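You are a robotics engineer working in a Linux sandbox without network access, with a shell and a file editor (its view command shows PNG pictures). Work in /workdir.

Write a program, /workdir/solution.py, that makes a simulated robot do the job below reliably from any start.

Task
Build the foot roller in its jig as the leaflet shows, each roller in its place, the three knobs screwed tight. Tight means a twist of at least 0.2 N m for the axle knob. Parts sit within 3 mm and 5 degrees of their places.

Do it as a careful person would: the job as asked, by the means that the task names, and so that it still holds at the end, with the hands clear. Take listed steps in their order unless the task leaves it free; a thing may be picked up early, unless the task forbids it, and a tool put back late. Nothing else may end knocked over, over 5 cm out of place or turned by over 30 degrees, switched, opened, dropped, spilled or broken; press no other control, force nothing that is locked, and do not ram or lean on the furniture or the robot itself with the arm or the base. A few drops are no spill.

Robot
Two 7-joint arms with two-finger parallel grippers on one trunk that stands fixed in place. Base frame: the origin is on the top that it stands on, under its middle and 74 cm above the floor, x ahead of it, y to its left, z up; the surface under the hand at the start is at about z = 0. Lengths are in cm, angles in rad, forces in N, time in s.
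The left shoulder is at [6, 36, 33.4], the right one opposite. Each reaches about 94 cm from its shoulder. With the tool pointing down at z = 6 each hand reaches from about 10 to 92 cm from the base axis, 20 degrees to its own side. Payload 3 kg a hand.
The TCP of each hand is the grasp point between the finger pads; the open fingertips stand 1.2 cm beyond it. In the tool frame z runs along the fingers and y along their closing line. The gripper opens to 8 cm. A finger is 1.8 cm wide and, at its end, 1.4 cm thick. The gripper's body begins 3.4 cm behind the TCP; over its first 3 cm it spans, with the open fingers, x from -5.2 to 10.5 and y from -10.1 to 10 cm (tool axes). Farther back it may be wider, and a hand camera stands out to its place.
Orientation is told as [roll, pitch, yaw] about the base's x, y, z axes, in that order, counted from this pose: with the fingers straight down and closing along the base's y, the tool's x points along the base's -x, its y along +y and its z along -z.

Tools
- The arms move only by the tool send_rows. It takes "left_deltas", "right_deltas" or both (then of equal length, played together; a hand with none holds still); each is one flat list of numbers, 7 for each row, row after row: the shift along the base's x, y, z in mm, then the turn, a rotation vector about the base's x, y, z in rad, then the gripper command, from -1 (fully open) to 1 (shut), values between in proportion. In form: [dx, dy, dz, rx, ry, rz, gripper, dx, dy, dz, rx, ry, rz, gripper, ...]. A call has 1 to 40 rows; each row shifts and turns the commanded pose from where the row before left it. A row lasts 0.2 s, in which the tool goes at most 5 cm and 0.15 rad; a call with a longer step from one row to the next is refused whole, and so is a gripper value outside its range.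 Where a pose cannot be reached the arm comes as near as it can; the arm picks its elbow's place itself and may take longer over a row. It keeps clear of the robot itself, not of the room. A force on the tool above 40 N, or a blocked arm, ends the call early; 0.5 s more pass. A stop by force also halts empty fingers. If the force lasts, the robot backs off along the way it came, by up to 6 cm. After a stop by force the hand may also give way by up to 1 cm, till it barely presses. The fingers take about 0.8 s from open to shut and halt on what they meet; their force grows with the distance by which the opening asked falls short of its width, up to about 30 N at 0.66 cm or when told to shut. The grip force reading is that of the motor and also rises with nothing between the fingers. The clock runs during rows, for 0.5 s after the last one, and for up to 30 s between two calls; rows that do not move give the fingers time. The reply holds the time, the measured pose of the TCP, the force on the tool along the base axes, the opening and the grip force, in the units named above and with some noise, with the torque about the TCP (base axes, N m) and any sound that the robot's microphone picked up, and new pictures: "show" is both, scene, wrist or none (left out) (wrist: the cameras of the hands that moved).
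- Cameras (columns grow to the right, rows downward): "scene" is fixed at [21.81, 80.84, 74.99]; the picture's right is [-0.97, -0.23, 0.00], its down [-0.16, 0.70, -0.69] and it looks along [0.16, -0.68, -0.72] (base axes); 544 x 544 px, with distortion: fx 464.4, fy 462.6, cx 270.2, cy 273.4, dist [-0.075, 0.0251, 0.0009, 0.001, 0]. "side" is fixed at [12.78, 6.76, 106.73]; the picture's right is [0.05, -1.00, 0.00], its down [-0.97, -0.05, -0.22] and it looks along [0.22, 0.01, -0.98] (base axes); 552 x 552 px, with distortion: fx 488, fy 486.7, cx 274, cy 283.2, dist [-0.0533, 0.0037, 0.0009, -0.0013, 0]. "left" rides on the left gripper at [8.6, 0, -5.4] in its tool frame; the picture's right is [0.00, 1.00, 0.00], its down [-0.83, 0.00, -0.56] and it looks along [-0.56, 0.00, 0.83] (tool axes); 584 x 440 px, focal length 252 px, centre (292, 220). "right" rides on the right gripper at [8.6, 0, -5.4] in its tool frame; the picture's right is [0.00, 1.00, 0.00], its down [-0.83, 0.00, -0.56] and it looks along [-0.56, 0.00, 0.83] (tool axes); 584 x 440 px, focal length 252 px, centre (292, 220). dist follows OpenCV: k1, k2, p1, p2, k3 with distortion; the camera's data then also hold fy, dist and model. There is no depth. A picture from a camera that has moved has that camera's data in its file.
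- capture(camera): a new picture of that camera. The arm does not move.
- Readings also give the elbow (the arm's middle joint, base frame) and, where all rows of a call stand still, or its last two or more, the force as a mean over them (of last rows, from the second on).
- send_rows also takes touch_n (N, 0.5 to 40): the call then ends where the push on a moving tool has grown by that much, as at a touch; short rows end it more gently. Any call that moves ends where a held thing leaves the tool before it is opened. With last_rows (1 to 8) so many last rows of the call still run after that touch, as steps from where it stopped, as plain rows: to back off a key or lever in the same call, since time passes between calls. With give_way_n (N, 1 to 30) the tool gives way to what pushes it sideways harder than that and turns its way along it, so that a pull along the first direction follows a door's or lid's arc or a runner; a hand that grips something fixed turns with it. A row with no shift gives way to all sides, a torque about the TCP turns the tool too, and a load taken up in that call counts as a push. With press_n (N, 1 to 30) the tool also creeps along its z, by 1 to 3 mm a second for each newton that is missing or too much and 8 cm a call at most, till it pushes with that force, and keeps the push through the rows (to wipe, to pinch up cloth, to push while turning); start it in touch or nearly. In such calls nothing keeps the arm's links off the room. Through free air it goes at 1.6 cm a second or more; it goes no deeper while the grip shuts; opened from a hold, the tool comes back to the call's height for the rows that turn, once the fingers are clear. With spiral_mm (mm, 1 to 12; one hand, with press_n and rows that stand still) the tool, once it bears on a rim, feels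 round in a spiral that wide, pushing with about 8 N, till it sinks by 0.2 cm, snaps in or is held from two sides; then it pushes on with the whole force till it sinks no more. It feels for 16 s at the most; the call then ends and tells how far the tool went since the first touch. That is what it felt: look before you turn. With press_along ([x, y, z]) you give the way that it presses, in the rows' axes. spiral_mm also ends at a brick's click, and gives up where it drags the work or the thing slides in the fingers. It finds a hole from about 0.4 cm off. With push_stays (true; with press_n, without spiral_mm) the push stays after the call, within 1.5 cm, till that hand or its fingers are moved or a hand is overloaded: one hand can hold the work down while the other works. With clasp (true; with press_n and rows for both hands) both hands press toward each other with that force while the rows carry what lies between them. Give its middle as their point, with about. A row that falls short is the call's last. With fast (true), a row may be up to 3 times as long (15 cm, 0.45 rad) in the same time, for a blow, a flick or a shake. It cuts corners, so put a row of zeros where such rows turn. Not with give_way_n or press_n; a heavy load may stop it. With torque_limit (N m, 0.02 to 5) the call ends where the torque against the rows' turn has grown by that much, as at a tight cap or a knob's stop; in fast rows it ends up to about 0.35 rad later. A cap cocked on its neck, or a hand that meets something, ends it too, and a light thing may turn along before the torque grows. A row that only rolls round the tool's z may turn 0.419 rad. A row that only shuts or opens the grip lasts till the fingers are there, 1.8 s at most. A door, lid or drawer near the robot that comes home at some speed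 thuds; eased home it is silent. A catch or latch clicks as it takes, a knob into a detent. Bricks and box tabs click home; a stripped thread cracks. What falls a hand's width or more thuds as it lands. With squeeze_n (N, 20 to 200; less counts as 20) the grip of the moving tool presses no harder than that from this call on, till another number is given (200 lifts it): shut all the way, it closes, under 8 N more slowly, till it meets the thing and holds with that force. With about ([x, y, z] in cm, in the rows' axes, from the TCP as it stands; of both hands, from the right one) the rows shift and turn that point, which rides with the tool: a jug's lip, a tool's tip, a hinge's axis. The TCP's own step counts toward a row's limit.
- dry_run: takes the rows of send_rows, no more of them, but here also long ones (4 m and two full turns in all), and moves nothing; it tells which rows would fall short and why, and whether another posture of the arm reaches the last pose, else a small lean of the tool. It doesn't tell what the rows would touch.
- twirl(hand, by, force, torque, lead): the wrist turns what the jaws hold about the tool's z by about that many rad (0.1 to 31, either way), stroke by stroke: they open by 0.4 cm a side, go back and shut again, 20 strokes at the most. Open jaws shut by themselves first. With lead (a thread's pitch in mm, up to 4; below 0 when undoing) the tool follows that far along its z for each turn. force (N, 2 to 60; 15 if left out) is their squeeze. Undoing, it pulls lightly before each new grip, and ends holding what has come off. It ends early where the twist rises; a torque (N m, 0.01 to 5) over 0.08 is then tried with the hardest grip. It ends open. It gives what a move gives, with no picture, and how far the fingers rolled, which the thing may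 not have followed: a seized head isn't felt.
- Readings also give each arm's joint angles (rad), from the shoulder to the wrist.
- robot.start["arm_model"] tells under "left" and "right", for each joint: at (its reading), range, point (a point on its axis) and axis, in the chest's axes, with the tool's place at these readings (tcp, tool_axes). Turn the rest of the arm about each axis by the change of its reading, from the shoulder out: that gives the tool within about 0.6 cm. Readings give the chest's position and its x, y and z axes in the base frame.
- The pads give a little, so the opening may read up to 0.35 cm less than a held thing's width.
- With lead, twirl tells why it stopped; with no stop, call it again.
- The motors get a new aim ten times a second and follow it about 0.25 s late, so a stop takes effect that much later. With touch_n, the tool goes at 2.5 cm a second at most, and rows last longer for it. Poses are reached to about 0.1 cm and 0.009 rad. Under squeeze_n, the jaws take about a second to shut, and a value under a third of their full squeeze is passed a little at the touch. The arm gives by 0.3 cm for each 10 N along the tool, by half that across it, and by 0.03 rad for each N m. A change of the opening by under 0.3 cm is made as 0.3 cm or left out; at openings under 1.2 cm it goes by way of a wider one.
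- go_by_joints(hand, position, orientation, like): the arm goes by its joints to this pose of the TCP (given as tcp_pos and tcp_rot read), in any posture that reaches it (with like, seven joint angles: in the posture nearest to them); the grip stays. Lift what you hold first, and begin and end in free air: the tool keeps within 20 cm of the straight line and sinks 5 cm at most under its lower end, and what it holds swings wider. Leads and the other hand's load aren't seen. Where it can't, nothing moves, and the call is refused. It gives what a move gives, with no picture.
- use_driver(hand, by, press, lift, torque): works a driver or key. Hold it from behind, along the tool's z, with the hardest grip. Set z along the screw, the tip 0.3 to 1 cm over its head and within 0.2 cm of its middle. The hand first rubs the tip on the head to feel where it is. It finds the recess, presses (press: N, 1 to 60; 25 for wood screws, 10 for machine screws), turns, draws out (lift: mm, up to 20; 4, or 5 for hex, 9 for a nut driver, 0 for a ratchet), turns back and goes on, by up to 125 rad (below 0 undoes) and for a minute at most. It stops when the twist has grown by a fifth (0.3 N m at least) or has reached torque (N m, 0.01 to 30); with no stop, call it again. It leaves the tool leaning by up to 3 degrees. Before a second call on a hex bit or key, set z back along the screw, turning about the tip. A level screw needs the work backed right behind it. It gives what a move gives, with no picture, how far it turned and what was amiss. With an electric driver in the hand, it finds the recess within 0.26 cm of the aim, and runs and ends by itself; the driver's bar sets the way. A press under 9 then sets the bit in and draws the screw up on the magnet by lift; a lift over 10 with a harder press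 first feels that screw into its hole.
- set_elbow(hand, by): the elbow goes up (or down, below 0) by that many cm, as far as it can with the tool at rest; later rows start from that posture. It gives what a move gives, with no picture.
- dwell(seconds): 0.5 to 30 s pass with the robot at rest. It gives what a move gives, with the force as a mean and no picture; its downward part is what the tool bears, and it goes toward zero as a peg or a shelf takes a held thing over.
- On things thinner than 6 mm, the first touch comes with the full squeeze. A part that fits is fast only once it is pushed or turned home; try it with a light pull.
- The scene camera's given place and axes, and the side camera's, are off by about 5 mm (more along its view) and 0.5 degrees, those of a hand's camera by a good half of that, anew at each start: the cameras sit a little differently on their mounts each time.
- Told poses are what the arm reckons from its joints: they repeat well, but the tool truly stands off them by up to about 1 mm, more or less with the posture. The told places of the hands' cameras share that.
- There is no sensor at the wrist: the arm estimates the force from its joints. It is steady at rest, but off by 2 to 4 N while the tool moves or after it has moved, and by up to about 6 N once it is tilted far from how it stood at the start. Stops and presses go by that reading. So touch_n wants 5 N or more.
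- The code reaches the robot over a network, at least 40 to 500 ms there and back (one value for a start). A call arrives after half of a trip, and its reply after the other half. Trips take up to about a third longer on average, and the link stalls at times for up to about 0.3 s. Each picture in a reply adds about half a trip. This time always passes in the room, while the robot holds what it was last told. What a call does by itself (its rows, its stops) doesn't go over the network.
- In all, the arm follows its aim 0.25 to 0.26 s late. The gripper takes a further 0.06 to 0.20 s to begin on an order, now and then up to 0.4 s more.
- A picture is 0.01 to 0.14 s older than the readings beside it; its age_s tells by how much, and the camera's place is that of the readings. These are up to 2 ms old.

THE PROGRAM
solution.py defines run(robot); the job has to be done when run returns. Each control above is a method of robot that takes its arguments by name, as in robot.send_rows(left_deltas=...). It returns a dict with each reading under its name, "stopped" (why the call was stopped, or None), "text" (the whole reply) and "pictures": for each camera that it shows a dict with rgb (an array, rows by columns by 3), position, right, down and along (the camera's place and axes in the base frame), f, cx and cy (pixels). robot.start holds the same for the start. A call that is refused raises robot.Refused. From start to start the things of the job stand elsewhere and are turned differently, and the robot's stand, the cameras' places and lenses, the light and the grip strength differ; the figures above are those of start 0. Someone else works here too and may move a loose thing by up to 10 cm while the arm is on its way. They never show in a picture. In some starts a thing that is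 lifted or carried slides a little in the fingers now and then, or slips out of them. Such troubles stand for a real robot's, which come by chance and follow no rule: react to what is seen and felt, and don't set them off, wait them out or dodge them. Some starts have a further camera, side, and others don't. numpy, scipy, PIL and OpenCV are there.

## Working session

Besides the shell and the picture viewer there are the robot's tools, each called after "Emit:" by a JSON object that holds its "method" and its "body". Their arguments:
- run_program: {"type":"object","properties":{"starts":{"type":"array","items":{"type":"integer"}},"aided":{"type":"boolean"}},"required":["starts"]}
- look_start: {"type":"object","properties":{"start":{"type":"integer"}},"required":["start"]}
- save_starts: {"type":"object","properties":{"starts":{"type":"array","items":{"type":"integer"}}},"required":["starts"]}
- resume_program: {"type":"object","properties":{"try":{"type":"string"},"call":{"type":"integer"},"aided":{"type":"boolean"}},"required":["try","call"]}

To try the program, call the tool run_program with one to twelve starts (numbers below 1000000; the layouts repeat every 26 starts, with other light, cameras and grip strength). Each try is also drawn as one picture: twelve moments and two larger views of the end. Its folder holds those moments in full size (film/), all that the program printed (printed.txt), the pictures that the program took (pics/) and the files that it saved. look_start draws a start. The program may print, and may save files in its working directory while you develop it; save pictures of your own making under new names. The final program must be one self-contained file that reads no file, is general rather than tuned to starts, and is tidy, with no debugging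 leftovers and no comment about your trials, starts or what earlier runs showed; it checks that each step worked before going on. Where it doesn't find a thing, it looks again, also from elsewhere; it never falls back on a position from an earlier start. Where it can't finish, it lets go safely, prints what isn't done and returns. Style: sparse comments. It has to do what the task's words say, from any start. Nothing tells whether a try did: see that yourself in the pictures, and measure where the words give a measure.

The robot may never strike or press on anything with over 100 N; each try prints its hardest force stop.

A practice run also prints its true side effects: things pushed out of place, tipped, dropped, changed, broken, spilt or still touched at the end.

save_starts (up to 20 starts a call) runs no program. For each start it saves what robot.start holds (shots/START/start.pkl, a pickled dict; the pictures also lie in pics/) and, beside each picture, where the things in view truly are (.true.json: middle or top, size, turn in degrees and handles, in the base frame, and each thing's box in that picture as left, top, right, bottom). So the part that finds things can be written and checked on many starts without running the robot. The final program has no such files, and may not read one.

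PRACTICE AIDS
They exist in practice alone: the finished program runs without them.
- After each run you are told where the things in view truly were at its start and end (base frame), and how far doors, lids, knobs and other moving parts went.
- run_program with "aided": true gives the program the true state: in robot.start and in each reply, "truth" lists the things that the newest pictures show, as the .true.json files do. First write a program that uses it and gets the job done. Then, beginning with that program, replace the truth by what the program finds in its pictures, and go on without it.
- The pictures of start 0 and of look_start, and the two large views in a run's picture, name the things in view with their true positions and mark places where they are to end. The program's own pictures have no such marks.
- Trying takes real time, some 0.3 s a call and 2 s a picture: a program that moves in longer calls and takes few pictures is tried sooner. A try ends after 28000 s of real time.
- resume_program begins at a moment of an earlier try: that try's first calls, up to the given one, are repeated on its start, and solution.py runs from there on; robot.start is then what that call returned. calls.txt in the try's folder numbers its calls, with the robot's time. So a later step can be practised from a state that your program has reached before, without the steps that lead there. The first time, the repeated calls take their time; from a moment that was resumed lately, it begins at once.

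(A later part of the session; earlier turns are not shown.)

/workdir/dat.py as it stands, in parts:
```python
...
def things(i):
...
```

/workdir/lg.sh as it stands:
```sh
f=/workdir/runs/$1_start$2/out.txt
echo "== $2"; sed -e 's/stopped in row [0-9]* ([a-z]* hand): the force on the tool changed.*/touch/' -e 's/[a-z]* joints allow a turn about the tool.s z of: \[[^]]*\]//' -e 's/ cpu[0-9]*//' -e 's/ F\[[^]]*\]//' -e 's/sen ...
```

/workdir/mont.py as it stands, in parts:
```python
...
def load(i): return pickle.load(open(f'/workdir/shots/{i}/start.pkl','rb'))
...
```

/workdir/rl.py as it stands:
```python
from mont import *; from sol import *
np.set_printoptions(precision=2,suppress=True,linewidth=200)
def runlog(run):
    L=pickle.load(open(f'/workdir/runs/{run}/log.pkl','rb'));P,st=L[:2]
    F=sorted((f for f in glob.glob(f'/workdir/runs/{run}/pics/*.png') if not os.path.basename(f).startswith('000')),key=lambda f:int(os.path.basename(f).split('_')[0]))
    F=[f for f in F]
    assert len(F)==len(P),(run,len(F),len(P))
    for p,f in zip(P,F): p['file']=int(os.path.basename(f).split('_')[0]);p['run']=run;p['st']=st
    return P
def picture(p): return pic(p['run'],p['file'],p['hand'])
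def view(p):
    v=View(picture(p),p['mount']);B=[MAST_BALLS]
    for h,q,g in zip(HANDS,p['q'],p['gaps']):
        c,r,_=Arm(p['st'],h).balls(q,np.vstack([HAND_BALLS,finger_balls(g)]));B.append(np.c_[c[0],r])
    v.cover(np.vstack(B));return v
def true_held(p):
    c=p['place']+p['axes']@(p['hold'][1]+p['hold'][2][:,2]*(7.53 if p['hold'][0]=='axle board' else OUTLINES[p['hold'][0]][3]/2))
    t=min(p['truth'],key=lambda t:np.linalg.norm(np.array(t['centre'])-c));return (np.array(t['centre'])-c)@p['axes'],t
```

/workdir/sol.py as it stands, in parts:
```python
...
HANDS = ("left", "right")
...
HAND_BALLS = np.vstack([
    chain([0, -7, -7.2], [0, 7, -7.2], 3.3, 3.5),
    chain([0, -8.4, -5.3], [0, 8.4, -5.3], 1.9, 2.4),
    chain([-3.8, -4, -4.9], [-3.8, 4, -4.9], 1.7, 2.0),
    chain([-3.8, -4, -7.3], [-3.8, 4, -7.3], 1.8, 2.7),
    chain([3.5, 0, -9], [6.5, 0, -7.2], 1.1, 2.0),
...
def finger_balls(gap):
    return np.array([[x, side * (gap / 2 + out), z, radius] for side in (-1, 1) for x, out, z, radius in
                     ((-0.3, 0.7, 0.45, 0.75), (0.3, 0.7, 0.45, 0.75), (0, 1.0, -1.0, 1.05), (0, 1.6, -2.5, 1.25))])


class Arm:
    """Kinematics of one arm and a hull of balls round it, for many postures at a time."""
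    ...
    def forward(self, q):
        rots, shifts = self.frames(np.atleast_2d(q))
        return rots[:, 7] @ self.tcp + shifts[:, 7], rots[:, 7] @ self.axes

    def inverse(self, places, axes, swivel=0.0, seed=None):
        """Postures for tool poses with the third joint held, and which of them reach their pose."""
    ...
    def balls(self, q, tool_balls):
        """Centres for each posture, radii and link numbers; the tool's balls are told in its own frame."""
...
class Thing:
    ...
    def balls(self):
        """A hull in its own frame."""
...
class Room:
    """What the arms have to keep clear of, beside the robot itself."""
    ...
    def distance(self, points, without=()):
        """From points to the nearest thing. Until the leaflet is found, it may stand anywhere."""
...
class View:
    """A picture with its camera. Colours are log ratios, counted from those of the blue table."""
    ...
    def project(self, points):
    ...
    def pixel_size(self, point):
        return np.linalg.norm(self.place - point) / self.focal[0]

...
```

Emit:
{"method": "run_program", "body": {"starts": [6,12,0], "aided": true}}

```text
start 6: the program ran to its end; ended at 633 s after 417 calls; force stops 0; side effects: none; picture: runs/017_start6/film.png
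truly, at the start (base frame, cm): axle board middle [10.3, 23.7, 7.5], turned 15.0 degrees; side board middle [32.8, 34.5, 0.8], turned -113.0 degrees; fluted roller middle [48.0, -43.1, 1.8], turned -136.0 degrees; studded roller middle [43.4, -30.5, 1.8], turned 33.0 degrees; fluted roller middle [41.6, -15.4, 1.8], turned -130.0 degrees; studded roller middle [30.4, 17.7, 1.8], turned -39.0 degrees; ridged roller middle [53.3, -18.6, 1.8], turned 142.0 degrees; studded roller middle [24.0, -33.6, 1.8], turned 43.0 degrees; fluted roller middle [34.6, -34.7, 1.8], turned -54.0 degrees; studded roller middle [29.5, -14.4, 1.8], turned 114.0 degrees; fluted roller middle [45.3, -5.5, 1.8], turned -154.0 degrees; axle knob middle [43.4, 19.4, 0.9], turned -19.0 degrees; axle knob middle [22.5, -16.1, 0.9], turned 81.0 degrees; axle knob middle [33.8, -20.7, 0.9], turned 106.0 degrees; foot roller leaflet middle [61.4, 10.2, 13.3], turned -93.0 degrees
truly, at the end (base frame, cm): axle board middle [10.3, 23.7, 7.5], turned 15.0 degrees; side board middle [32.8, 34.5, 0.8], turned -113.0 degrees; fluted roller middle [48.0, -43.1, 1.8], turned -136.0 degrees; studded roller middle [43.4, -30.5, 1.8], turned 33.0 degrees; fluted roller middle [43.0, -16.2, 1.8], turned -131.0 degrees; studded roller middle [49.9, 46.0, 1.8], turned -28.0 degrees; ridged roller middle [23.9, 8.0, 1.8], turned -136.0 degrees; studded roller middle [24.0, -33.6, 1.8], turned 43.0 degrees; fluted roller middle [58.1, -37.9, 1.8], turned 123.0 degrees; studded roller middle [29.5, -14.4, 1.8], turned 114.0 degrees; fluted roller middle [45.3, -5.5, 1.8], turned -154.0 degrees; axle knob middle [40.3, 27.5, 0.9], turned -124.0 degrees; axle knob middle [23.6, -24.6, 0.9], turned 76.0 degrees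; axle knob middle [33.8, -20.7, 0.9], turned 106.0 degrees; foot roller leaflet middle [61.4, 10.2, 13.3], turned -93.0 degrees

start 12: the program ran to its end; ended at 950 s after 558 calls; force stops 0; side effects: none; picture: runs/017_start12/film.png
truly, at the start (base frame, cm): axle board middle [25.5, 35.8, 7.5], turned 117.0 degrees; side board middle [21.0, 54.9, 0.8], turned -165.0 degrees; fluted roller middle [6.5, -11.4, 1.8], turned 152.0 degrees; studded roller middle [21.6, 7.4, 1.8], turned -7.0 degrees; fluted roller middle [46.3, -11.6, 1.8], turned -18.0 degrees; studded roller middle [30.8, 1.5, 1.8], turned -32.0 degrees; ridged roller middle [22.4, -12.1, 1.8], turned 23.0 degrees; studded roller middle [38.5, -3.1, 1.8], turned 24.0 degrees; fluted roller middle [35.3, -13.0, 1.8], turned 175.0 degrees; studded roller middle [22.4, 18.2, 1.8], turned -98.0 degrees; fluted roller middle [47.6, 1.9, 1.8], turned -95.0 degrees; axle knob middle [48.1, 18.5, 0.9], turned -70.0 degrees; axle knob middle [15.3, 24.2, 0.9], turned -71.0 degrees; axle knob middle [10.0, 7.7, 0.9], turned -106.0 degrees; foot roller leaflet middle [66.1, 18.5, 13.3], turned -88.0 degrees
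truly, at the end (base frame, cm): axle board middle [25.5, 35.8, 7.5], turned 117.0 degrees; side board middle [21.0, 54.9, 0.8], turned -165.0 degrees; fluted roller middle [6.5, -11.4, 1.8], turned 152.0 degrees; studded roller middle [48.0, 45.8, 1.8], turned 179.0 degrees; fluted roller middle [46.3, -11.6, 1.8], turned -18.0 degrees; studded roller middle [30.8, 1.5, 1.8], turned -32.0 degrees; ridged roller middle [46.0, 33.3, 1.8], turned -62.0 degrees; studded roller middle [38.5, -3.1, 1.8], turned 24.0 degrees; fluted roller middle [35.3, -13.0, 1.8], turned 175.0 degrees; studded roller middle [22.4, 18.2, 1.8], turned -98.0 degrees; fluted roller middle [44.3, 61.9, 1.8], turned -119.0 degrees; axle knob middle [54.3, -29.3, 0.9], turned 22.0 degrees; axle knob middle [15.3, 24.2, 0.9], turned -71.0 degrees; axle knob middle [42.4, 50.3, 0.9], turned 135.0 degrees; foot roller leaflet middle [66.1, 18.6, 13.3], turned -88.0 degrees

start 0: the program ran to its end; ended at 957 s after 572 calls; force stops 0; side effects: none; picture: runs/017_start0/film.png
truly, at the start (base frame, cm): axle board middle [33.8, 34.6, 7.5], turned -173.0 degrees; side board middle [34.3, 48.4, 0.8], turned 15.0 degrees; fluted roller middle [24.9, -8.1, 1.8], turned 139.0 degrees; studded roller middle [36.6, -26.4, 1.8], turned 96.0 degrees; fluted roller middle [19.8, -28.3, 1.8], turned 54.0 degrees; studded roller middle [37.7, -4.0, 1.8], turned 166.0 degrees; ridged roller middle [46.9, 1.3, 1.8], turned -2.0 degrees; studded roller middle [24.3, 6.3, 1.8], turned 34.0 degrees; fluted roller middle [11.4, 15.0, 1.8], turned 180.0 degrees; studded roller middle [48.5, 8.2, 1.8], turned 161.0 degrees; fluted roller middle [11.5, -14.3, 1.8], turned 163.0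 degrees; axle knob middle [15.6, 0.1, 0.9], turned -144.0 degrees; axle knob middle [21.0, 16.7, 0.9], turned -109.0 degrees; axle knob middle [35.9, 2.2, 0.9], turned 163.0 degrees; foot roller leaflet middle [65.6, 17.6, 13.3], turned -93.0 degrees
truly, at the end (base frame, cm): axle board middle [33.8, 34.5, 7.5], turned -173.0 degrees; side board middle [34.3, 48.4, 0.8], turned 15.0 degrees; fluted roller middle [33.5, -14.3, 1.8], turned -165.0 degrees; studded roller middle [36.6, -26.4, 1.8], turned 96.0 degrees; fluted roller middle [19.8, -28.3, 1.8], turned 54.0 degrees; studded roller middle [50.0, -15.8, 1.8], turned 15.0 degrees; ridged roller middle [42.0, 66.3, 1.8], turned 17.0 degrees; studded roller middle [24.3, 6.3, 1.8], turned 34.0 degrees; fluted roller middle [11.4, 15.0, 1.8], turned 180.0 degrees; studded roller middle [48.5, 8.2, 1.8], turned 161.0 degrees; fluted roller middle [11.5, -14.3, 1.8], turned 163.0 degrees; axle knob middle [52.6, 48.3, 1.3], turned -61.0 degrees; axle knob middle [21.0, 16.7, 0.9], turned -109.0 degrees; axle knob middle [50.0, 57.7, 0.9], turned -67.0 degrees; foot roller leaflet middle [65.6, 17.6, 13.3], turned -93.0 degrees
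```

```bash
cd /workdir && for s in 6 12 0; do sh lg.sh 017 $s 130 | grep -v -e inhand -e POSTURE -e calibrate -e mount -e set_aside -e choice | cut -c1-130; done
```

```text
== 6
#0 t0 pic0 survey
  missing set() 15
#37 t64 pic13 take left knob@[ 22.37 -16.18] cost17.3 tilt0.45 yaw-0.8
TROUBLE the fingers closed to 0.0 cm on the knob part
#54 t98 pic15 take right studded@[30.35 17.66] cost9.4 tilt0.45 yaw0.5
  #74 {'touch_n': 6} [18.22 12.04  2.39] gap 4.28 touch
  #75 {'touch_n': 9} [18.24 12.02  2.25] gap 4.28 touch
RESULT studded@[20. 12.] lean1.6 yaw1.57 [20.4, 12.4, 2.2] 90 -89.0 release 0.0
#103 t168 pic26 take left studded@[20.4 12.4] lean1.6 yaw1.57 cost10.7 tilt0.45 yaw3.1
  #121 {'touch_n': 6} [49.87 45.67  0.76] gap 4.28 touch
  #122 {'touch_n': 9} [49.86 45.67  0.75] gap 4.28 touch
RESULT studded@[50. 46.] [49.9, 46.0, 1.8] 0 -28.0 release 0.0
#125 t202 pic29 take right fluted@[ 34.68 -34.8 ] cost9.4 tilt0.45 yaw2.1
  #143 {'touch_n': 6} [18.24 12.02  2.59] gap 4.28 touch
  #144 {'touch_n': 9} [18.29 12.04  2.06] gap 4.25 touch
RESULT fluted@[20. 12.] lean1.6 yaw1.57 [20.0, 12.1, 2.2] 90 -90.0 release 0.0
#165 t261 pic38 take right fluted@[20.  12.1] lean1.6 yaw1.57 cost9.9 tilt0.45 yaw-3.1
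  #181 {'touch_n': 6} [ 57.84 -37.76   0.78] gap 4.21 touch
  #182 {'touch_n': 9} [ 57.8  -37.74   0.76] gap 4.21 touch
RESULT fluted@[ 58. -38.] [58.1, -37.9, 1.8] 0 123.0 release 0.0
#185 t289 pic41 take right ridged@[ 53.42 -18.73] cost9.5 tilt0.45 yaw1.8
  #202 {'touch_n': 6} [18.25 12.01  2.59] gap 4.28 touch
  #203 {'touch_n': 9} [18.23 12.04  2.09] gap 4.25 touch
RESULT ridged@[20. 12.] lean1.6 yaw1.57 [20.1, 12.0, 2.2] 90 90.0 release 0.0
#231 t350 pic52 take left ridged@[20.1 12. ] lean1.6 yaw1.57 cost10.4 tilt0.45 yaw-3.1
  #248 {'touch_n': 6} [24.4   7.96  0.85] gap 4.21 touch
  #249 {'touch_n': 9} [24.29  7.97  0.78] gap 4.21 touch
RESULT ridged@[24.  8.] [23.9, 8.0, 1.8] 0 -136.0 release 0.0
#252 t387 pic55 take right knob@[43.45 19.39] cost17.0 tilt0.45 yaw0.3
  #270 {'touch_n': 6} [23.14 -4.    1.46] gap 2.59 touch
  #271 {'touch_n': 9} [23.21 -3.99  1.41] gap 2.59 touch
RESULT knob@[24. -4.] lean1.6 yaw1.57 [26.2, -4.4, 0.9] 180 -159.0 release 0.0
#294 t450 pic64 take left knob@[26.2 -4.4] lean1.6 yaw1.57 cost24.6 tilt0.30 yaw-0.0
  #313 {'touch_n': 6} [19.63 -1.78  2.43] gap 2.52 touch
  #314 {'touch_n': 9} [19.63 -1.78  2.43] gap 2.52 touch
RESULT knob@[20. -2.] lean3.1 yaw1.05 [18.5, -1.1, 0.9] 180 176.0 release 0.0
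#329 t501 pic71 take right knob@[18.5 -1.1] lean3.1 yaw1.05 cost54.9 tilt0.45 yaw2.4
  #347 {'touch_n': 6} [ 50.49 -24.73   2.04] gap 2.66 touch
  #348 {'touch_n': 9} [ 50.53 -24.76   1.99] gap 2.66 touch
RESULT knob@[ 50. -24.] lean1.6 yaw-2.62 [49.5, -22.4, 0.9] 180 -36.0 release 0.0
#370 t567 pic80 take left knob@[ 49.5 -22.4] lean1.6 yaw-2.62 cost27.6 tilt0.45 yaw-1.3
  #387 {'touch_n': 6} [39.99 25.38  1.82] gap 2.52 touch
  #388 {'touch_n': 6} [39.99 25.36  1.82] gap 2.52 touch
  #389 {'touch_n': 9} [39.99 25.36  1.82] gap 2.52 touch
RESULT knob@[40. 26.] [40.3, 27.5, 0.9] 180 -124.0 release 0.0
END 417 632.8 84.18084343 low shares []
== 12
#0 t0 pic0 survey
  missing set() 15
#38 t81 pic15 take right knob@[48.1  18.42] cost17.2 tilt0.45 yaw1.3
  #55 {'touch_n': 6} [ 53.96 -28.8    1.24] gap 2.61 touch
  #56 {'touch_n': 9} [ 53.96 -28.8    1.24] gap 2.61 touch
RESULT knob@[ 54. -28.] lean1.6 yaw-3.14 [53.5, -25.6, 0.9] 180 68.0 release 0.0
#77 t147 pic24 take right knob@[ 53.5 -25.6] lean1.6 yaw-3.14 cost17.0 tilt0.45 yaw1.6
  #92 {'touch_n': 6} [ 54.12 -28.26   3.16] gap 2.46 touch
  #93 {'touch_n': 6} [ 54.11 -28.24   3.16] gap 2.46 touch
  #94 {'touch_n': 9} [ 54.11 -28.24   3.16] gap 2.46 touch
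RESULT knob@[ 54. -28.] lean3.1 yaw-2.62 [54.7, -29.5, 0.9] 180 94.0 release 0.0
#115 t201 pic33 take right knob@[ 54.7 -29.5] lean3.1 yaw-2.62 cost54.7 tilt0.45 yaw-2.6
  #131 {'touch_n': 6} [ 53.57 -27.24   1.89] gap 2.5 touch
  #132 {'touch_n': 9} [ 53.57 -27.25   1.89] gap 2.5 touch
RESULT knob@[ 54. -28.] lean1.6 yaw0.53 [54.7, -29.6, 0.9] 180 10.0 release 0.0
#153 t265 pic42 take right knob@[ 54.7 -29.6] lean1.6 yaw0.53 cost17.4 tilt0.45 yaw2.1
  #168 {'touch_n': 6} [ 53.55 -27.31   2.01] gap 2.46 touch
  #169 {'touch_n': 6} [ 53.55 -27.29   2.01] gap 2.46 touch
  #170 {'touch_n': 9} [ 53.55 -27.29   2.01] gap 2.46 touch
RESULT knob@[ 54. -28.] [54.3, -29.3, 0.9] 180 22.0 release 0.0
#191 t324 pic51 take right studded@[21.49  7.56] cost9.5 tilt0.45 yaw-2.4
  #208 {'touch_n': 6} [ 42.49 -23.11   2.31] gap 4.33 touch
  #209 {'touch_n': 9} [ 42.49 -23.11   2.27] gap 4.29 touch
RESULT studded@[ 44. -24.] lean1.6 yaw1.05 [41.7, -28.7, 2.2] 90 -119.0 release 0.0
#237 t398 pic62 take left studded@[ 41.7 -28.7] lean1.6 yaw1.05 cost9.5 tilt0.45 yaw-0.5
  #256 {'touch_n': 6} [47.98 46.45  4.32] gap 4.33 touch
  #257 {'touch_n': 9} [47.99 46.45  4.31] gap 4.33 touch
RESULT studded@[48. 46.] [48.0, 45.8, 1.8] 180 179.0 release 0.0
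#260 t441 pic65 take left fluted@[47.45  1.67] cost9.5 tilt0.45 yaw-1.8
  #277 {'touch_n': 6} [55.5  55.09  2.26] gap 4.29 touch
  #278 {'touch_n': 9} [55.52 55.09  2.24] gap 4.29 touch
RESULT fluted@[54. 56.] lean1.6 yaw-2.10 [55.8, 59.5, 2.2] 90 -120.0 release 0.0
#301 t512 pic74 take left fluted@[55.8 59.5] lean1.6 yaw-2.10 cost9.4 tilt0.45 yaw-0.5
  #318 {'touch_n': 6} [44.26 61.68  0.65] gap 4.29 touch
  #319 {'touch_n': 9} [44.25 61.7   0.61] gap 4.29 touch
RESULT fluted@[44. 62.] [44.3, 61.9, 1.8] 0 -119.0 release 0.0
#322 t544 pic77 take left ridged@[ 21.88 -12.25] cost9.5 tilt0.45 yaw-2.6
  #339 {'touch_n': 6} [45.23 35.53  2.39] gap 4.33 touch
  #340 {'touch_n': 9} [45.21 35.55  2.38] gap 4.33 touch
RESULT ridged@[46. 34.] lean1.6 yaw0.52 [46.5, 34.2, 2.2] 90 31.0 release 0.0
  #344 LEAFLET MOVED [66.1, 18.5, 13.3] [66.1, 18.6, 13.3]
#368 t620 pic88 take left ridged@[46.5 34.2] lean1.6 yaw0.52 cost9.5 tilt0.45 yaw-1.0
  #385 {'touch_n': 6} [45.83 34.39  4.29] gap 4.25 touch
  #386 {'touch_n': 9} [45.87 34.35  4.23] gap 4.21 touch
RESULT ridged@[46. 34.] [46.0, 33.3, 1.8] 180 -62.0 release 0.0
#389 t657 pic91 take right knob@[9.8  7.92] cost17.5 tilt0.45 yaw-2.1
  #409 {'touch_n': 6} [ 55.54 -15.26   1.23] gap 2.54 touch
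RESULT knob@[ 56. -16.] lean1.6 yaw0.53 [56.0, -16.3, 1.3] 90 29.0 release 0.0
#431 t729 pic100 take left knob@[ 56.  -16.3] lean1.6 yaw0.53 cost17.1 tilt0.45 yaw-1.0
RESULT knob@[50. 14.] lean3.1 yaw-0.52 [49.9, 13.9, 0.9] 180 38.0 release 0.0
#481 t811 pic111 take right knob@[49.9 13.9] lean3.1 yaw-0.52 cost54.9 tilt0.45 yaw1.3
  #499 {'touch_n': 6} [ 56.51 -16.77   2.07] gap 2.65 touch
  #500 {'touch_n': 9} [ 56.51 -16.76   2.07] gap 2.65 touch
RESULT knob@[ 56. -16.] lean1.6 yaw-2.62 [54.1, -13.8, 0.9] 180 -110.0 release 0.0
#523 t888 pic120 take left knob@[ 54.1 -13.8] lean1.6 yaw-2.62 cost17.1 tilt0.45 yaw-1.0
  #541 {'touch_n': 6} [39.72 52.17  1.24] gap 2.65 touch
  #542 {'touch_n': 9} [39.72 52.17  1.23] gap 2.65 touch
RESULT knob@[40. 52.] [42.4, 50.3, 0.9] 180 135.0 release 0.0
END 558 950.1 99.443668924 low shares []
== 0
#0 t0 pic0 survey
  missing set() 15
#42 t81 pic16 take right knob@[35.95  2.26] cost17.3 tilt0.45 yaw1.3
  #55 REFUSED go_by_joints it found no way there; nothing moved [ 63.53 -21.55  21.57] right
  #56 REFUSED go_by_joints it found no way there; nothing moved [53.46 -6.84 23.41] right
  #58 REFUSED go_by_joints it found no way there; nothing moved [ 63.53 -21.55  21.57] right
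  #65 {'touch_n': 6} [ 47.61 -11.25   1.17] gap 2.66 touch
  #66 {'touch_n': 9} [ 47.6  -11.24   1.17] gap 2.66 touch
RESULT knob@[ 48. -12.] lean1.6 yaw0.52 [49.6, -13.9, 0.9] 180 58.0 release 0.0
#95 t167 pic27 take left knob@[ 49.6 -13.9] lean1.6 yaw0.52 cost18.1 tilt0.45 yaw-1.0
  #114 {'touch_n': 6} [49.92 56.2   2.42] gap 2.5 touch
  #115 {'touch_n': 9} [49.95 56.22  2.42] gap 2.5 touch
RESULT knob@[50. 56.] lean3.1 yaw-0.00 [50.1, 58.1, 0.9] 180 26.0 release 0.0
#136 t233 pic36 take left knob@[50.1 58.1] lean3.1 yaw-0.00 cost54.9 tilt0.45 yaw-0.0
  #149 REFUSED go_by_joints it found no way there; nothing moved [57.54 50.69 21.72] left
  #150 REFUSED go_by_joints it found no way there; nothing moved [52.04 55.28 21.22] left
  #152 REFUSED go_by_joints it found no way there; nothing moved [57.54 50.69 21.72] left
  #159 {'touch_n': 6} [50.09 55.14  1.9 ] gap 2.5 touch
  #160 {'touch_n': 9} [50.08 55.12  1.9 ] gap 2.5 touch
RESULT knob@[50. 56.] lean1.6 yaw3.14 [50.2, 57.8, 0.9] 180 -64.0 release 0.0
#189 t320 pic47 take left knob@[50.2 57.8] lean1.6 yaw3.14 cost17.5 tilt0.45 yaw-1.6
  #205 {'touch_n': 6} [49.99 55.68  1.67] gap 2.5 touch
  #206 {'touch_n': 6} [49.99 55.66  1.67] gap 2.5 touch
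  #207 {'touch_n': 9} [49.99 55.68  1.65] gap 2.5 touch
RESULT knob@[50. 56.] [50.0, 57.7, 0.9] 180 -67.0 release 0.0
#228 t383 pic56 take right studded@[37.72 -3.84] cost9.4 tilt0.45 yaw2.1
  #244 {'touch_n': 6} [45.17 -8.41  2.41] gap 4.26 touch
  #245 {'touch_n': 9} [45.12 -8.42  2.38] gap 4.26 touch
RESULT studded@[ 46. -10.] lean1.6 yaw0.52 [46.2, -10.1, 2.2] 90 30.0 release 0.0
#274 t459 pic67 take right studded@[ 46.2 -10.1] lean1.6 yaw0.52 cost9.5 tilt0.45 yaw2.1
  #290 {'touch_n': 6} [ 49.77 -15.78   0.86] gap 4.22 touch
  #291 {'touch_n': 9} [ 49.79 -15.78   0.84] gap 4.22 touch
RESULT studded@[ 50. -16.] [50.0, -15.8, 1.8] 0 15.0 release 0.0
#294 t491 pic70 take right fluted@[24.93 -7.96] cost9.6 tilt0.45 yaw2.6
  #312 {'touch_n': 6} [45.79 -8.    2.62] gap 4.26 touch
  #313 {'touch_n': 9} [45.71 -7.97  2.38] gap 4.26 touch
RESULT fluted@[44. -8.] lean1.6 yaw-1.57 [43.8, -8.0, 2.2] 90 89.0 release 0.0
#328 t555 pic77 take left fluted@[43.8 -8. ] lean1.6 yaw-1.57 cost9.4 tilt0.45 yaw-0.0
  #347 {'touch_n': 6} [ 34.24 -13.78   0.62] gap 4.19 touch
  #348 {'touch_n': 9} [ 34.24 -13.82   0.57] gap 4.19 touch
RESULT fluted@[ 34. -14.] [33.5, -14.3, 1.8] 0 -165.0 release 0.0
#351 t592 pic80 take right ridged@[46.74  1.42] cost10.1 tilt0.45 yaw1.3
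  #369 {'touch_n': 6} [44.89 -9.51  2.47] gap 4.26 touch
  #370 {'touch_n': 9} [44.9  -9.52  2.44] gap 4.26 touch
RESULT ridged@[44. -8.] lean1.6 yaw-2.61 [43.9, -7.8, 2.2] 90 30.0 release 0.0
#398 t664 pic91 take left ridged@[43.9 -7.8] lean1.6 yaw-2.61 cost10.5 tilt0.45 yaw-1.0
  #417 {'touch_n': 6} [42.02 65.76  0.88] gap 4.22 touch
  #418 {'touch_n': 9} [42.03 65.73  0.85] gap 4.22 touch
RESULT ridged@[42. 66.] [42.0, 66.3, 1.8] 0 17.0 release 0.0
#421 t704 pic94 take left knob@[15.63  0.17] cost17.2 tilt0.45 yaw-3.1
  #438 {'touch_n': 6} [29.16 -1.96  1.21] gap 2.62 touch
  #439 {'touch_n': 9} [29.17 -1.95  1.2 ] gap 2.62 touch
RESULT knob@[30. -2.] lean1.6 yaw1.57 [30.2, -1.6, 1.3] 90 87.0 release 0.0
#467 t782 pic105 take right knob@[30.2 -1.6] lean1.6 yaw1.57 cost29.0 tilt0.45 yaw0.3
  #481 REFUSED go_by_joints it found no way there; nothing moved [21.28 23.35 31.07] right
RESULT knob@[44. -8.] lean3.1 yaw-3.14 [44.3, -7.9, 0.9] 180 -115.0 release 0.0
#511 t853 pic114 take left knob@[44.3 -7.9] lean3.1 yaw-3.14 cost54.8 tilt0.45 yaw-0.0
  #531 {'touch_n': 6} [52.76 48.48  1.86] gap 2.5 touch
  #532 {'touch_n': 9} [52.77 48.48  1.86] gap 2.5 touch
RESULT knob@[52. 48.] lean1.6 yaw-1.05 [52.6, 48.3, 1.3] 90 -61.0 release 0.0
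#560 t936 pic125 take left knob@[52.6 48.3] lean1.6 yaw-1.05 cost19.1 tilt0.45 yaw0.5
  #565 {} [50.62 46.97  6.19] gap 4.51 stopped in row 6 (left hand): the arm was blocked (forearm on something outside); the comm
  #567 {} [50.67 46.97  6.19] gap 4.51 stopped in row 1 (left hand): the arm was blocked (forearm on something outside); the comm
  #568 {'touch_n': 8} [50.98 47.39  7.27] gap 4.51 stopped in row 1 (left hand): the arm was blocked (forearm on something outside
TROUBLE the fingers met something on their way to the knob part
END 572 956.8 89.913416804 low shares []
```

```bash
cd /workdir && cat > t23.py <<'EOF'
from rl import *
def crops(runs,name):
    out=[]
    for run in runs:
        for p in runlog(run):
            if 'known' in p and name in p['known'][0]:
                k=p['known'];T=[t for t in p['truth'] if name in t['name'] and np.linalg.norm(np.array(t['centre'][:2])-k[1][:2])<3]
                if T: out.append((p,T[0]))
    return out
def crop(p,t,half=2.2,n=100,gain=1):
    v=View(picture(p),p['mount']);c=v.project(np.array(t['centre']));s=half/v.pixel_size(np.array(t['centre']))
    M=np.float32([[n/s,0,n-c[0]*n/s],[0,n/s,n-c[1]*n/s]]);im=cv2.warpAffine(picture(p)['rgb'][...,::-1],M,(2*n,2*n),flags=cv2.INTER_CUBIC)
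    return (255*(im/255.)**gain).astype(np.uint8)
if __name__=='__main__':
    C=crops(('017_start6','017_start12','017_start0'),'knob')
    print(len(C),[sum(abs(t['tilt']-a)<20 for p,t in C) for a in (0,90,180)])
    rows=[]
    for a in (90,180):
        S=[(p,t) for p,t in C if t['tilt']==a and p['known'][4]];S=S[::max(1,len(S)//6)][:6];rows.append(np.hstack([crop(p,t,gain=0.6) for p,t in S]))
    U=[]
    for run in ('016_start6','016_start12'):
        for p in runlog(run):
            if p['tag']=='take' and p['place'][2]<8:
                t=min(p['truth'],key=lambda t:np.linalg.norm(np.array(t['centre'])-p['place']))
                if 'knob' in t['name']: U.append(crop(p,t,gain=0.6))
    rows.append(np.hstack(U[:6]))
    cv2.imwrite('v/a.png',np.vstack(rows))
EOF
python t23.py
```

```text
122 [0, 22, 100]
```

View /workdir/v/a.png

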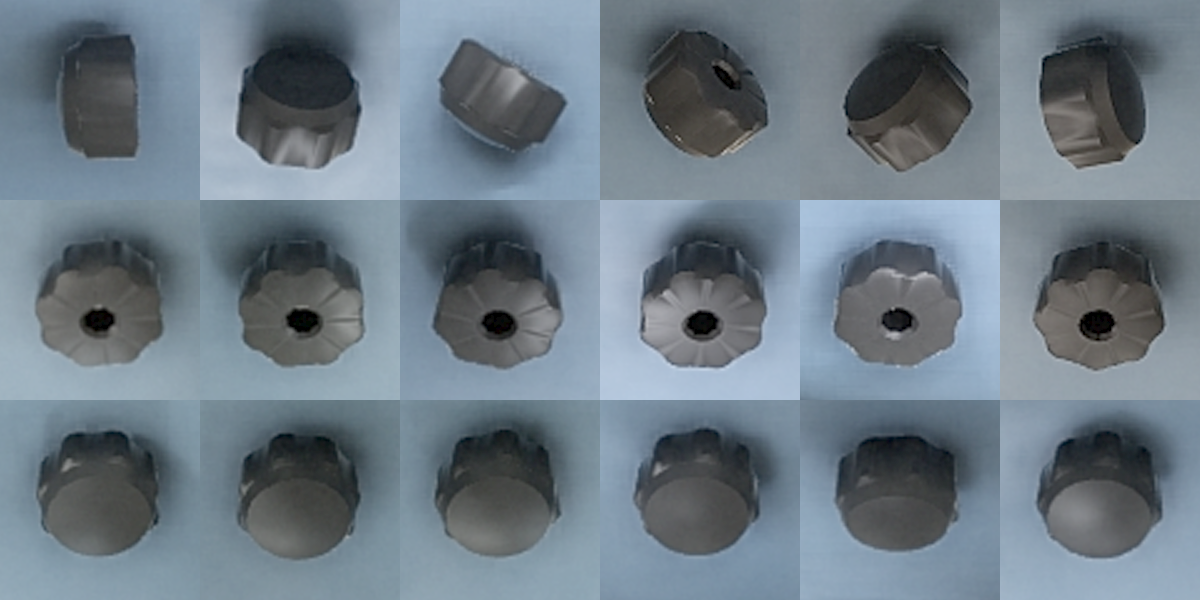

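```bash
cd /workdir && cat > t24.py <<'EOF'
from rl import *
C=pickle.load(open('runs/017_start0/calls.pkl','rb'))
for (n,name,tag,k,r,aims) in C:
    if 559<=n<=572 and 'left_tcp_pos' in r: print(n,name,r['left_tcp_pos'],r['left_tcp_rot'],r['left_joint angles'],r['left_elbow'],r['left_ft_force'],(r['stopped'] or '')[20:75],k.get('like') and np.array(k['like']))
P=runlog('017_start0');st=P[0]['st'];A=Arm(st,'left')
r=[c for c in C if c[0]==565][0][4];c,rad,l=A.balls(np.array(r['left_joint angles']),HAND_BALLS)
for k in (3,4,5,6): print(k,c[0][l==k].round(0).tolist())
print(sorted(os.listdir('runs/017_start0/film')))
EOF
python t24.py
```

```text
560 send_rows [46.77, 59.78, 20.33] [0.0, 0.597, 2.033] [-0.497, 0.07, -0.208, 2.36, 0.719, 1.011, 0.843] [14.18, 42.39, 64.42] [0.8, 0.1, 1.3]  None
561 send_rows [46.77, 59.79, 20.36] [0.0, 0.599, 2.033] [-0.497, 0.07, -0.208, 2.36, 0.719, 1.012, 0.843] [14.18, 42.39, 64.42] [1.2, 0.1, 1.6]  None
562 go_by_joints [44.46, 43.69, 20.67] [0.004, -0.448, 0.52] [-0.918, -0.468, 1.023, 2.92, 0.883, 0.164, -0.202] [5.32, 23.41, 63.51] [-1.0, 0.0, 0.0]  [-0.9  -0.45  1.    2.92  0.86  0.15 -0.19]
565 send_rows [50.62, 46.97, 6.19] [0.002, -0.447, 0.522] [-2.712, -0.483, 2.48, 2.698, -0.311, -0.387, 0.723] [26.68, 32.1, 58.39] [-1.4, 0.4, 0.0] ft hand): the arm was blocked (forearm on something out None
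567 send_rows [50.67, 46.97, 6.19] [0.0, -0.448, 0.524] [-2.714, -0.483, 2.48, 2.698, -0.311, -0.387, 0.723] [26.7, 32.11, 58.33] [-1.4, 0.5, -0.1] ft hand): the arm was blocked (forearm on something out None
568 send_rows [50.98, 47.39, 7.27] [-0.002, -0.45, 0.524] [-2.714, -0.445, 2.463, 2.698, -0.325, -0.36, 0.712] [25.8, 32.7, 59.2] [-1.0, 0.0, -1.6] ft hand): the arm was blocked (forearm on something out None
569 send_rows [52.64, 48.38, 2.78] [-0.002, -0.45, 0.524] [-2.768, -0.656, 2.48, 2.569, -0.483, -0.452, 0.913] [30.59, 31.83, 54.51] [-0.6, 1.2, -0.3]  None
570 send_rows [52.64, 48.37, 2.79] [-0.002, -0.45, 0.524] [-2.768, -0.656, 2.48, 2.569, -0.482, -0.452, 0.913] [30.59, 31.83, 54.51] [-0.6, 1.2, -0.3]  None
571 send_rows [45.02, 44.05, 21.05] [-0.004, -0.45, 0.524] [-0.529, -0.349, 0.321, 2.958, -0.319, 0.089, 0.635] [4.31, 32.0, 65.78] [-0.4, 0.0, -1.0]  None
572 send_rows [45.04, 44.05, 21.03] [-0.002, -0.45, 0.524] [-0.531, -0.347, 0.323, 2.958, -0.321, 0.087, 0.635] [4.41, 32.0, 65.81] [-0.5, 0.1, -0.9]  None
3 [[28.0, 27.0, 57.0], [27.0, 32.0, 58.0], [26.0, 38.0, 60.0]]
4 [[35.0, 35.0, 53.0], [35.0, 37.0, 47.0], [35.0, 39.0, 41.0]]
5 [[34.0, 35.0, 37.0], [34.0, 35.0, 33.0], [34.0, 35.0, 29.0], [34.0, 35.0, 25.0], [35.0, 45.0, 22.0], [34.0, 41.0, 21.0], [34.0, 37.0, 20.0]]
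6 [[42.0, 42.0, 28.0], [43.0, 43.0, 24.0], [45.0, 43.0, 21.0], [46.0, 44.0, 17.0]]
['00_0s.png', '01_40s.png', '02_73s.png', '03_113s.png', '04_161s.png', '05_228s.png', '06_320s.png', '07_447s.png', '08_623s.png', '09_734s.png', '10_860s.png', '11_957s.png']
```

View /workdir/runs/017_start0/film.png

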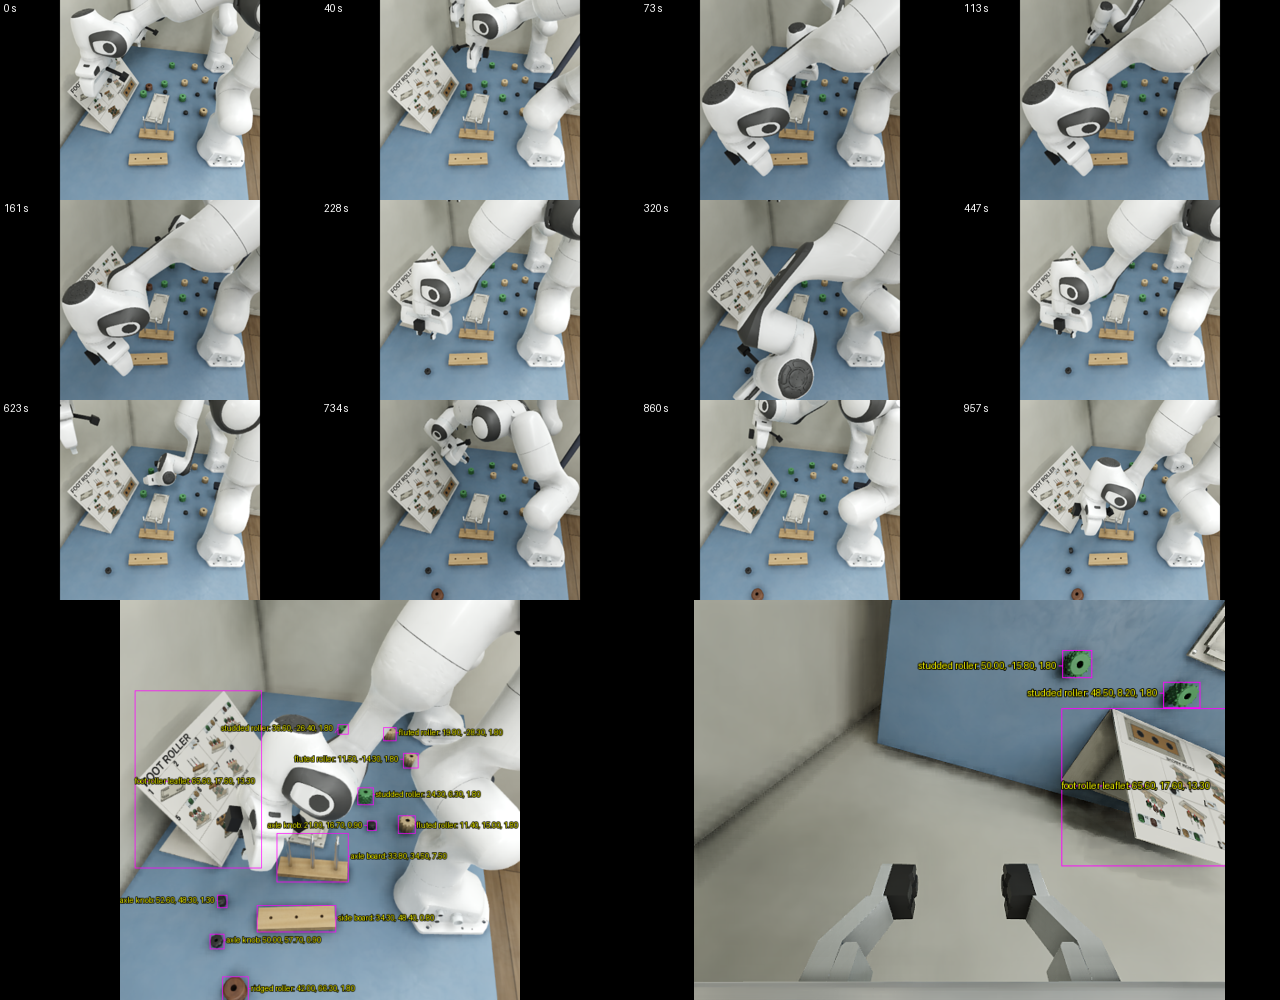

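```bash
cd /workdir && cat > t25.py <<'EOF'
from rl import *
rows=[]
for d in sorted(glob.glob('runs/01[6-9]_start*')+glob.glob('runs/02*_start*')):
    try: C=pickle.load(open(d+'/calls.pkl','rb'));st=pickle.load(open(d+'/log.pkl','rb'))[1]
    except Exception: continue
    A={h:Arm(st,h) for h in HANDS};last=st
    for (n,name,tag,k,r,aims) in C:
        if 'left_tcp_pos' not in r: continue
        if name=='send_rows':
            h='left' if 'left_deltas' in k else 'right';a=A[h]
            q0,q1=np.array(last[h+'_joint angles']),np.array(r[h+'_joint angles'])
            dist=np.linalg.norm(np.array(r[h+'_tcp_pos'])-last[h+'_tcp_pos'])
            if dist>3:
                p,ax=a.forward(q1);qp,ok=a.inverse(p,ax,seed=q0)
                c,_,l=a.balls(np.vstack([qp,q1]),HAND_BALLS);dv=np.linalg.norm(c[0]-c[1],axis=1)
                rows.append((dv[(l==5)|(l==6)].max(),dv[l==3].max(),d[5:],n,tag,dist,q0,q1,qp[0]))
        last=r
print(len(rows),np.percentile([r[0] for r in rows],[50,90,97,99,100]));print(A['left'].low,A['left'].high)
for r in sorted(rows,key=lambda r:-r[0])[:32]: print(f'{r[0]:.1f} {r[1]:.1f} {r[2]} {r[3]} {r[4][:5]} {r[5]:.0f}',r[6],r[7][[1,2,3,5]],r[8][[1,3,5]])
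pickle.dump(rows,open('v/dev.pkl','wb'))
EOF
python t25.py
```

```text
1128 [ 0.13  1.08  2.3   6.21 23.6 ]
[-2.86 -1.73 -2.86  0.1  -2.86 -0.58 -3.65] [2.86 1.73 2.86 3.04 2.86 3.12 2.08]
23.6 6.9 016_start1 495 set_a 16 [ 0.76 -0.24  0.51  2.83  0.22  0.24  0.02] [0.44 0.17 2.41 0.04] [ 0.54  2.35 -0.33]
22.6 11.4 017_start0 571  20 [-2.77 -0.66  2.48  2.57 -0.48 -0.45  0.91] [-0.35  0.32  2.96  0.09] [ 0.06  2.5  -0.41]
17.8 23.0 017_start0 565 take 16 [-0.92 -0.47  1.02  2.92  0.88  0.16 -0.2 ] [-0.48  2.48  2.7  -0.39] [ 0.78  2.52 -0.54]
12.7 8.5 017_start0 153 set_a 7 [-0.69  0.07  0.01  2.39 -2.21 -0.24  1.33] [ 0.26 -1.08  2.2  -0.15] [0.05 2.41 0.06]
11.8 9.1 017_start0 102 take 16 [ 0.35  0.15  0.48  2.42  0.19  0.14 -0.42] [ 0.65  0.2   2.12 -0.06] [0.76 1.99 0.12]
11.1 7.7 017_start0 474 take 13 [ 1.88  0.09 -0.37  2.54  2.28 -0.53 -1.13] [ 0.6  -0.7   2.5  -0.07] [ 0.44  2.73 -0.31]
10.4 12.9 017_start0 142 take 16 [-0.82  0.06 -0.05  2.42 -2.35 -0.5   1.6 ] [0.64 0.68 2.36 0.02] [ 0.47  2.52 -0.38]
9.5 5.4 017_start12 472  15 [ 0.68  0.11  0.11  2.35  2.48 -0.48 -1.82] [ 0.53 -0.28  2.25 -0.16] [ 0.47  2.45 -0.32]
9.4 4.5 017_start0 180  15 [-0.18  0.12  0.05  2.33  2.49 -0.49 -1.79] [ 0.54 -0.28  2.22 -0.18] [ 0.48  2.42 -0.31]
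8.4 2.5 017_start0 268  7 [ 0.76  0.38 -0.37  2.65 -0.72 -0.35  0.5 ] [ 0.11  0.01  2.74 -0.16] [ 0.17  2.57 -0.21]
6.5 6.7 017_start6 368  9 [ 1.41  0.09 -0.92  2.59 -0.67  0.55  2.02] [ 0.46 -0.81  2.57  0.2 ] [0.6  2.57 0.21]
6.3 2.4 017_start0 89  7 [ 0.6   0.44 -0.33  2.59 -0.81 -0.36  0.51] [ 0.18  0.01  2.68 -0.18] [ 0.23  2.54 -0.24]
5.9 6.9 017_start6 382 take 20 [ 1.42  0.96 -0.45  1.73  0.69  0.16  0.  ] [ 0.47 -0.85  2.17  0.28] [0.33 2.19 0.23]
5.7 5.8 016_start10 323 fit 7 [-0.67  0.09  0.44  2.48  2.18 -0.18 -1.45] [ 0.2   1.29  2.4  -0.15] [0.03 2.5  0.01]
5.5 3.1 017_start0 87  7 [ 0.18  0.19  0.02  2.67 -1.1  -0.18  0.68] [ 0.44 -0.33  2.59 -0.36] [ 0.41  2.65 -0.32]
5.4 2.9 017_start0 266  7 [ 0.31  0.11  0.02  2.74 -1.   -0.15  0.67] [ 0.38 -0.37  2.65 -0.35] [ 0.35  2.71 -0.32]
4.9 3.9 017_start6 46 take 16 [ 1.52  0.2   0.1   2.21  2.41 -0.53 -1.71] [ 0.61 -0.17  2.08 -0.25] [ 0.59  2.18 -0.36]
4.7 2.0 016_start6 129 take 4 [ 0.69  0.06  0.04  2.96 -0.06  0.13  1.04] [ 0.25 -0.03  2.92 -0.03] [ 0.26  2.9  -0.03]
4.3 5.7 017_start6 370  9 [ 1.28  0.46 -0.81  2.57 -0.33  0.2   1.78] [ 0.23 -1.35  2.62  0.46] [0.08 2.59 0.55]
4.1 1.4 016_start10 315 take 4 [-0.52  0.39  0.48  2.5   2.6  -0.35 -1.05] [ 0.48  0.32  2.48 -0.25] [ 0.49  2.55 -0.27]
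4.1 3.7 017_start0 552  15 [ 0.07 -0.27 -0.48  2.9  -0.65  0.11  0.47] [ 0.53 -0.73  2.58 -0.45] [ 0.44  2.65 -0.37]
3.7 1.3 017_start0 105 take 4 [ 0.71  0.67  0.13  2.11  0.04 -0.08 -0.22] [ 0.79  0.12  2.01 -0.1 ] [ 0.79  1.99 -0.09]
3.3 1.4 016_start12 169 take 4 [ 1.02  0.07  0.05  2.94 -0.02  0.13  0.56] [ 0.26  0.    2.9  -0.01] [ 0.26  2.89 -0.01]
3.2 4.7 016_start10 296 take 5 [ 0.57  0.67  0.81  2.32 -1.02  0.56 -1.46] [0.55 0.99 2.37 0.62] [0.43 2.4  0.53]
2.8 1.7 016_start10 108 take 4 [ 0.88  0.1   0.03  2.88 -0.04  0.15  0.95] [ 0.27 -0.01  2.85  0.02] [0.28 2.83 0.03]
2.7 1.3 016_start9 334 take 4 [-0.45  0.15 -0.01  2.88  0.02  0.11  0.3 ] [ 0.33  0.01  2.84 -0.02] [ 0.33  2.83 -0.02]
2.7 2.9 016_start1 500 set_a 19 [ 0.81  0.55  0.19  2.32 -1.79  0.07  1.68] [-0.25  0.53  2.83  0.24] [-0.23  2.84  0.23]
2.6 1.8 016_start10 318 take 6 [-0.39  0.46  0.37  2.49  2.51 -0.27 -0.94] [ 0.34  0.61  2.5  -0.41] [ 0.31  2.48 -0.39]
2.6 2.6 017_start0 554  15 [ 0.31  0.53 -0.73  2.58 -0.93 -0.45  0.94] [-0.27 -0.48  2.9   0.1 ] [-0.3   2.87  0.15]
2.5 1.5 016_start18 406 take 4 [ 0.28  0.16 -0.01  2.85  0.02  0.13 -1.32] [0.33 0.   2.81 0.01] [0.34 2.8  0.01]
2.5 1.7 017_start6 305 take 4 [ 1.72  0.37 -0.57  2.59 -0.62  0.14  1.76] [ 0.52 -0.54  2.54  0.03] [0.53 2.56 0.01]
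2.5 2.5 017_start12 529 take 16 [ 0.76  0.22  0.03  2.29  0.49  0.22 -0.71] [0.7  0.14 1.98 0.04] [0.7  1.94 0.09]
```

```bash
cd /workdir && sed -n 1,40p dat.py; cat > t26.py <<'EOF'
from rl import *
from dat import things
for run,hi in (('016_start18',52),('016_start10',57),('017_start12',344)):
    i=int(run.split('start')[1]);C=pickle.load(open(f'runs/{run}/calls.pkl','rb'));st=pickle.load(open(f'runs/{run}/log.pkl','rb'))[1]
    R=Room();R.leaflet=[t for t in things(i) if t.kind=='leaflet'][0];A={h:Arm(st,h) for h in HANDS};last=st
    print(run,R.leaflet.place,R.leaflet.yaw)
    for (n,name,tag,k,r,aims) in C:
        if 'left_tcp_pos' not in r: continue
        if hi-16<=n<=hi and name!='capture':
            h=k.get('hand') or ('left' if 'left_deltas' in k else 'right');q=np.linspace(last[h+'_joint angles'],r[h+'_joint angles'],15)
            c,rad,l=A[h].balls(q,np.vstack([HAND_BALLS,finger_balls(r[h+'_finger_gap'])]));d=R.distance(c.reshape(-1,3)).reshape(15,-1)-rad
            a,b=np.unravel_index(d.argmin(),d.shape)
            if d.min()<4: print('  ',n,name,tag,h,r[h+'_tcp_pos'],f'gap {d.min():.1f} at {a} link {l[b]} ball',(c[a,b]-R.leaflet.place)@R.leaflet.axes,rad[b],r[h+'_ft_force'])
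        last=r
EOF
python t26.py; sh lg.sh 016 10 150 | sed -n 5,16p
```

```text
from mont import *; from sol import *; from lay import jig
import t5
RUNS=(29,32,34,35,38,39,40,43,44,46,47,49)
def data(r): return pickle.load(open(f'/workdir/runs/010_start{r}/log.pkl','rb'))
def things(i):
    out=[];x,y,a=jig(i);out.append(Thing('jig',[x,y,0],a))
    for t in truth(i%26):
        n=t['name'];c=np.array([*t['centre'][:2],0]);yaw=np.radians(t['yaw'])
        if 'leaflet' in n:
            f=heading(yaw+np.pi/2)
            if f[0]<0: f=-f;yaw+=np.pi
            out.append(Thing('leaflet',c-f*19.3/2,yaw))
        else: out.append(Thing({'axle knob':'knob'}.get(n,n.replace(' roller','')),c,yaw))
    return out
np.set_printoptions(precision=2,suppress=True,linewidth=170)
016_start18 [55.56  9.61  0.  ] -1.6231562043547265
   49 send_rows take right [49.52, 12.18, 6.25] gap 3.4 at 14 link 7 ball [-5.33  1.7  11.39] 1.9 [-0.5, 0.2, 0.3]
   51 send_rows take right [49.48, 12.05, 5.53] gap 3.0 at 14 link 7 ball [-5.19  1.72 10.68] 1.9 [-0.7, 0.7, 0.5]
   52 send_rows take right [49.63, 11.03, 1.64] gap 0.6 at 14 link 7 ball [-4.16  1.83  6.75] 1.9 [-0.5, 0.9, 0.8]
016_start10 [51.72 21.12  0.  ] -1.2566370614359172
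017_start12 [56.46 18.16  0.  ] -1.53588974175501
   335 go_by_joints set_aside left [58.02, 13.35, 21.28] gap 3.5 at 14 link 7 ball [ 6.63 10.32 25.69] 3.3 [-1.2, -0.1, -5.2]
   337 send_rows set_aside left [47.24, 31.95, 4.88] gap 0.2 at 8 link 7 ball [-4.29  7.03 15.65] 3.3 [-1.7, 1.2, -3.7]
   338 send_rows set_aside left [46.51, 33.3, 3.72] gap 1.9 at 14 link 7 ball [-13.65  -0.52   8.13] 3.3 [-3.6, 0.4, -3.7]
   339 send_rows set_aside left [46.52, 33.29, 3.2] gap 1.6 at 14 link 7 ball [-13.72  -0.51   7.59] 3.3 [-2.0, -1.9, -3.7]
   340 send_rows set_aside left [46.5, 33.31, 3.19] gap 1.6 at 0 link 7 ball [-13.72  -0.51   7.59] 3.3 [-1.8, -0.4, -4.1]
   341 send_rows set_aside left [46.5, 33.3, 3.19] gap 1.6 at 0 link 7 ball [-13.68  -0.55   7.56] 3.3 [-2.0, -0.6, -3.6]
   342 send_rows set_aside left [58.16, 13.1, 21.0] gap -0.6 at 6 link 7 ball [-5.02  7.05 14.33] 3.3 [-1.5, 0.6, -4.1]
   344 go_by_joints  left [46.52, 34.23, 22.48] gap 3.2 at 0 link 7 ball [ 6.89 10.43 25.4 ] 3.3 [-1.0, -1.6, -0.4]
#26 t47 pic10 calibrate right
  mount [-4.47  2.04  4.41] [-0.02 -0.09  0.04] (array([37.46, 16.01,  0.  ]), np.float64(89.87))
  missing set() 15
#41 t73 pic16 fit axle board,0,0.8
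#41 t73 pic16 take right axle board@[24.36 37.44  0.  ] cost7.2 tilt0.00 yaw0.9
Trying again: the axle board part slipped out of the fingers.
#56 t100 pic18 recover the axle board part slipped out of the fingers
  #57 LEAFLET MOVED [60.9, 24.1, 13.3] [61.5, 24.4, 13.3]
#60 t107 pic19 fit axle board,0,0.8
#60 t107 pic19 take left axle board@[46.95 19.38  0.  ] cost3.3 tilt0.00 yaw1.5
  #74 pic22 inhand axle board err(tool) [0.01 0.03 0.06] tilt 0 yaw -90.0 vs -89.6
  #76 {'touch_n': 6} [37.53 16.05  0.68] gap 0.96 touch
```

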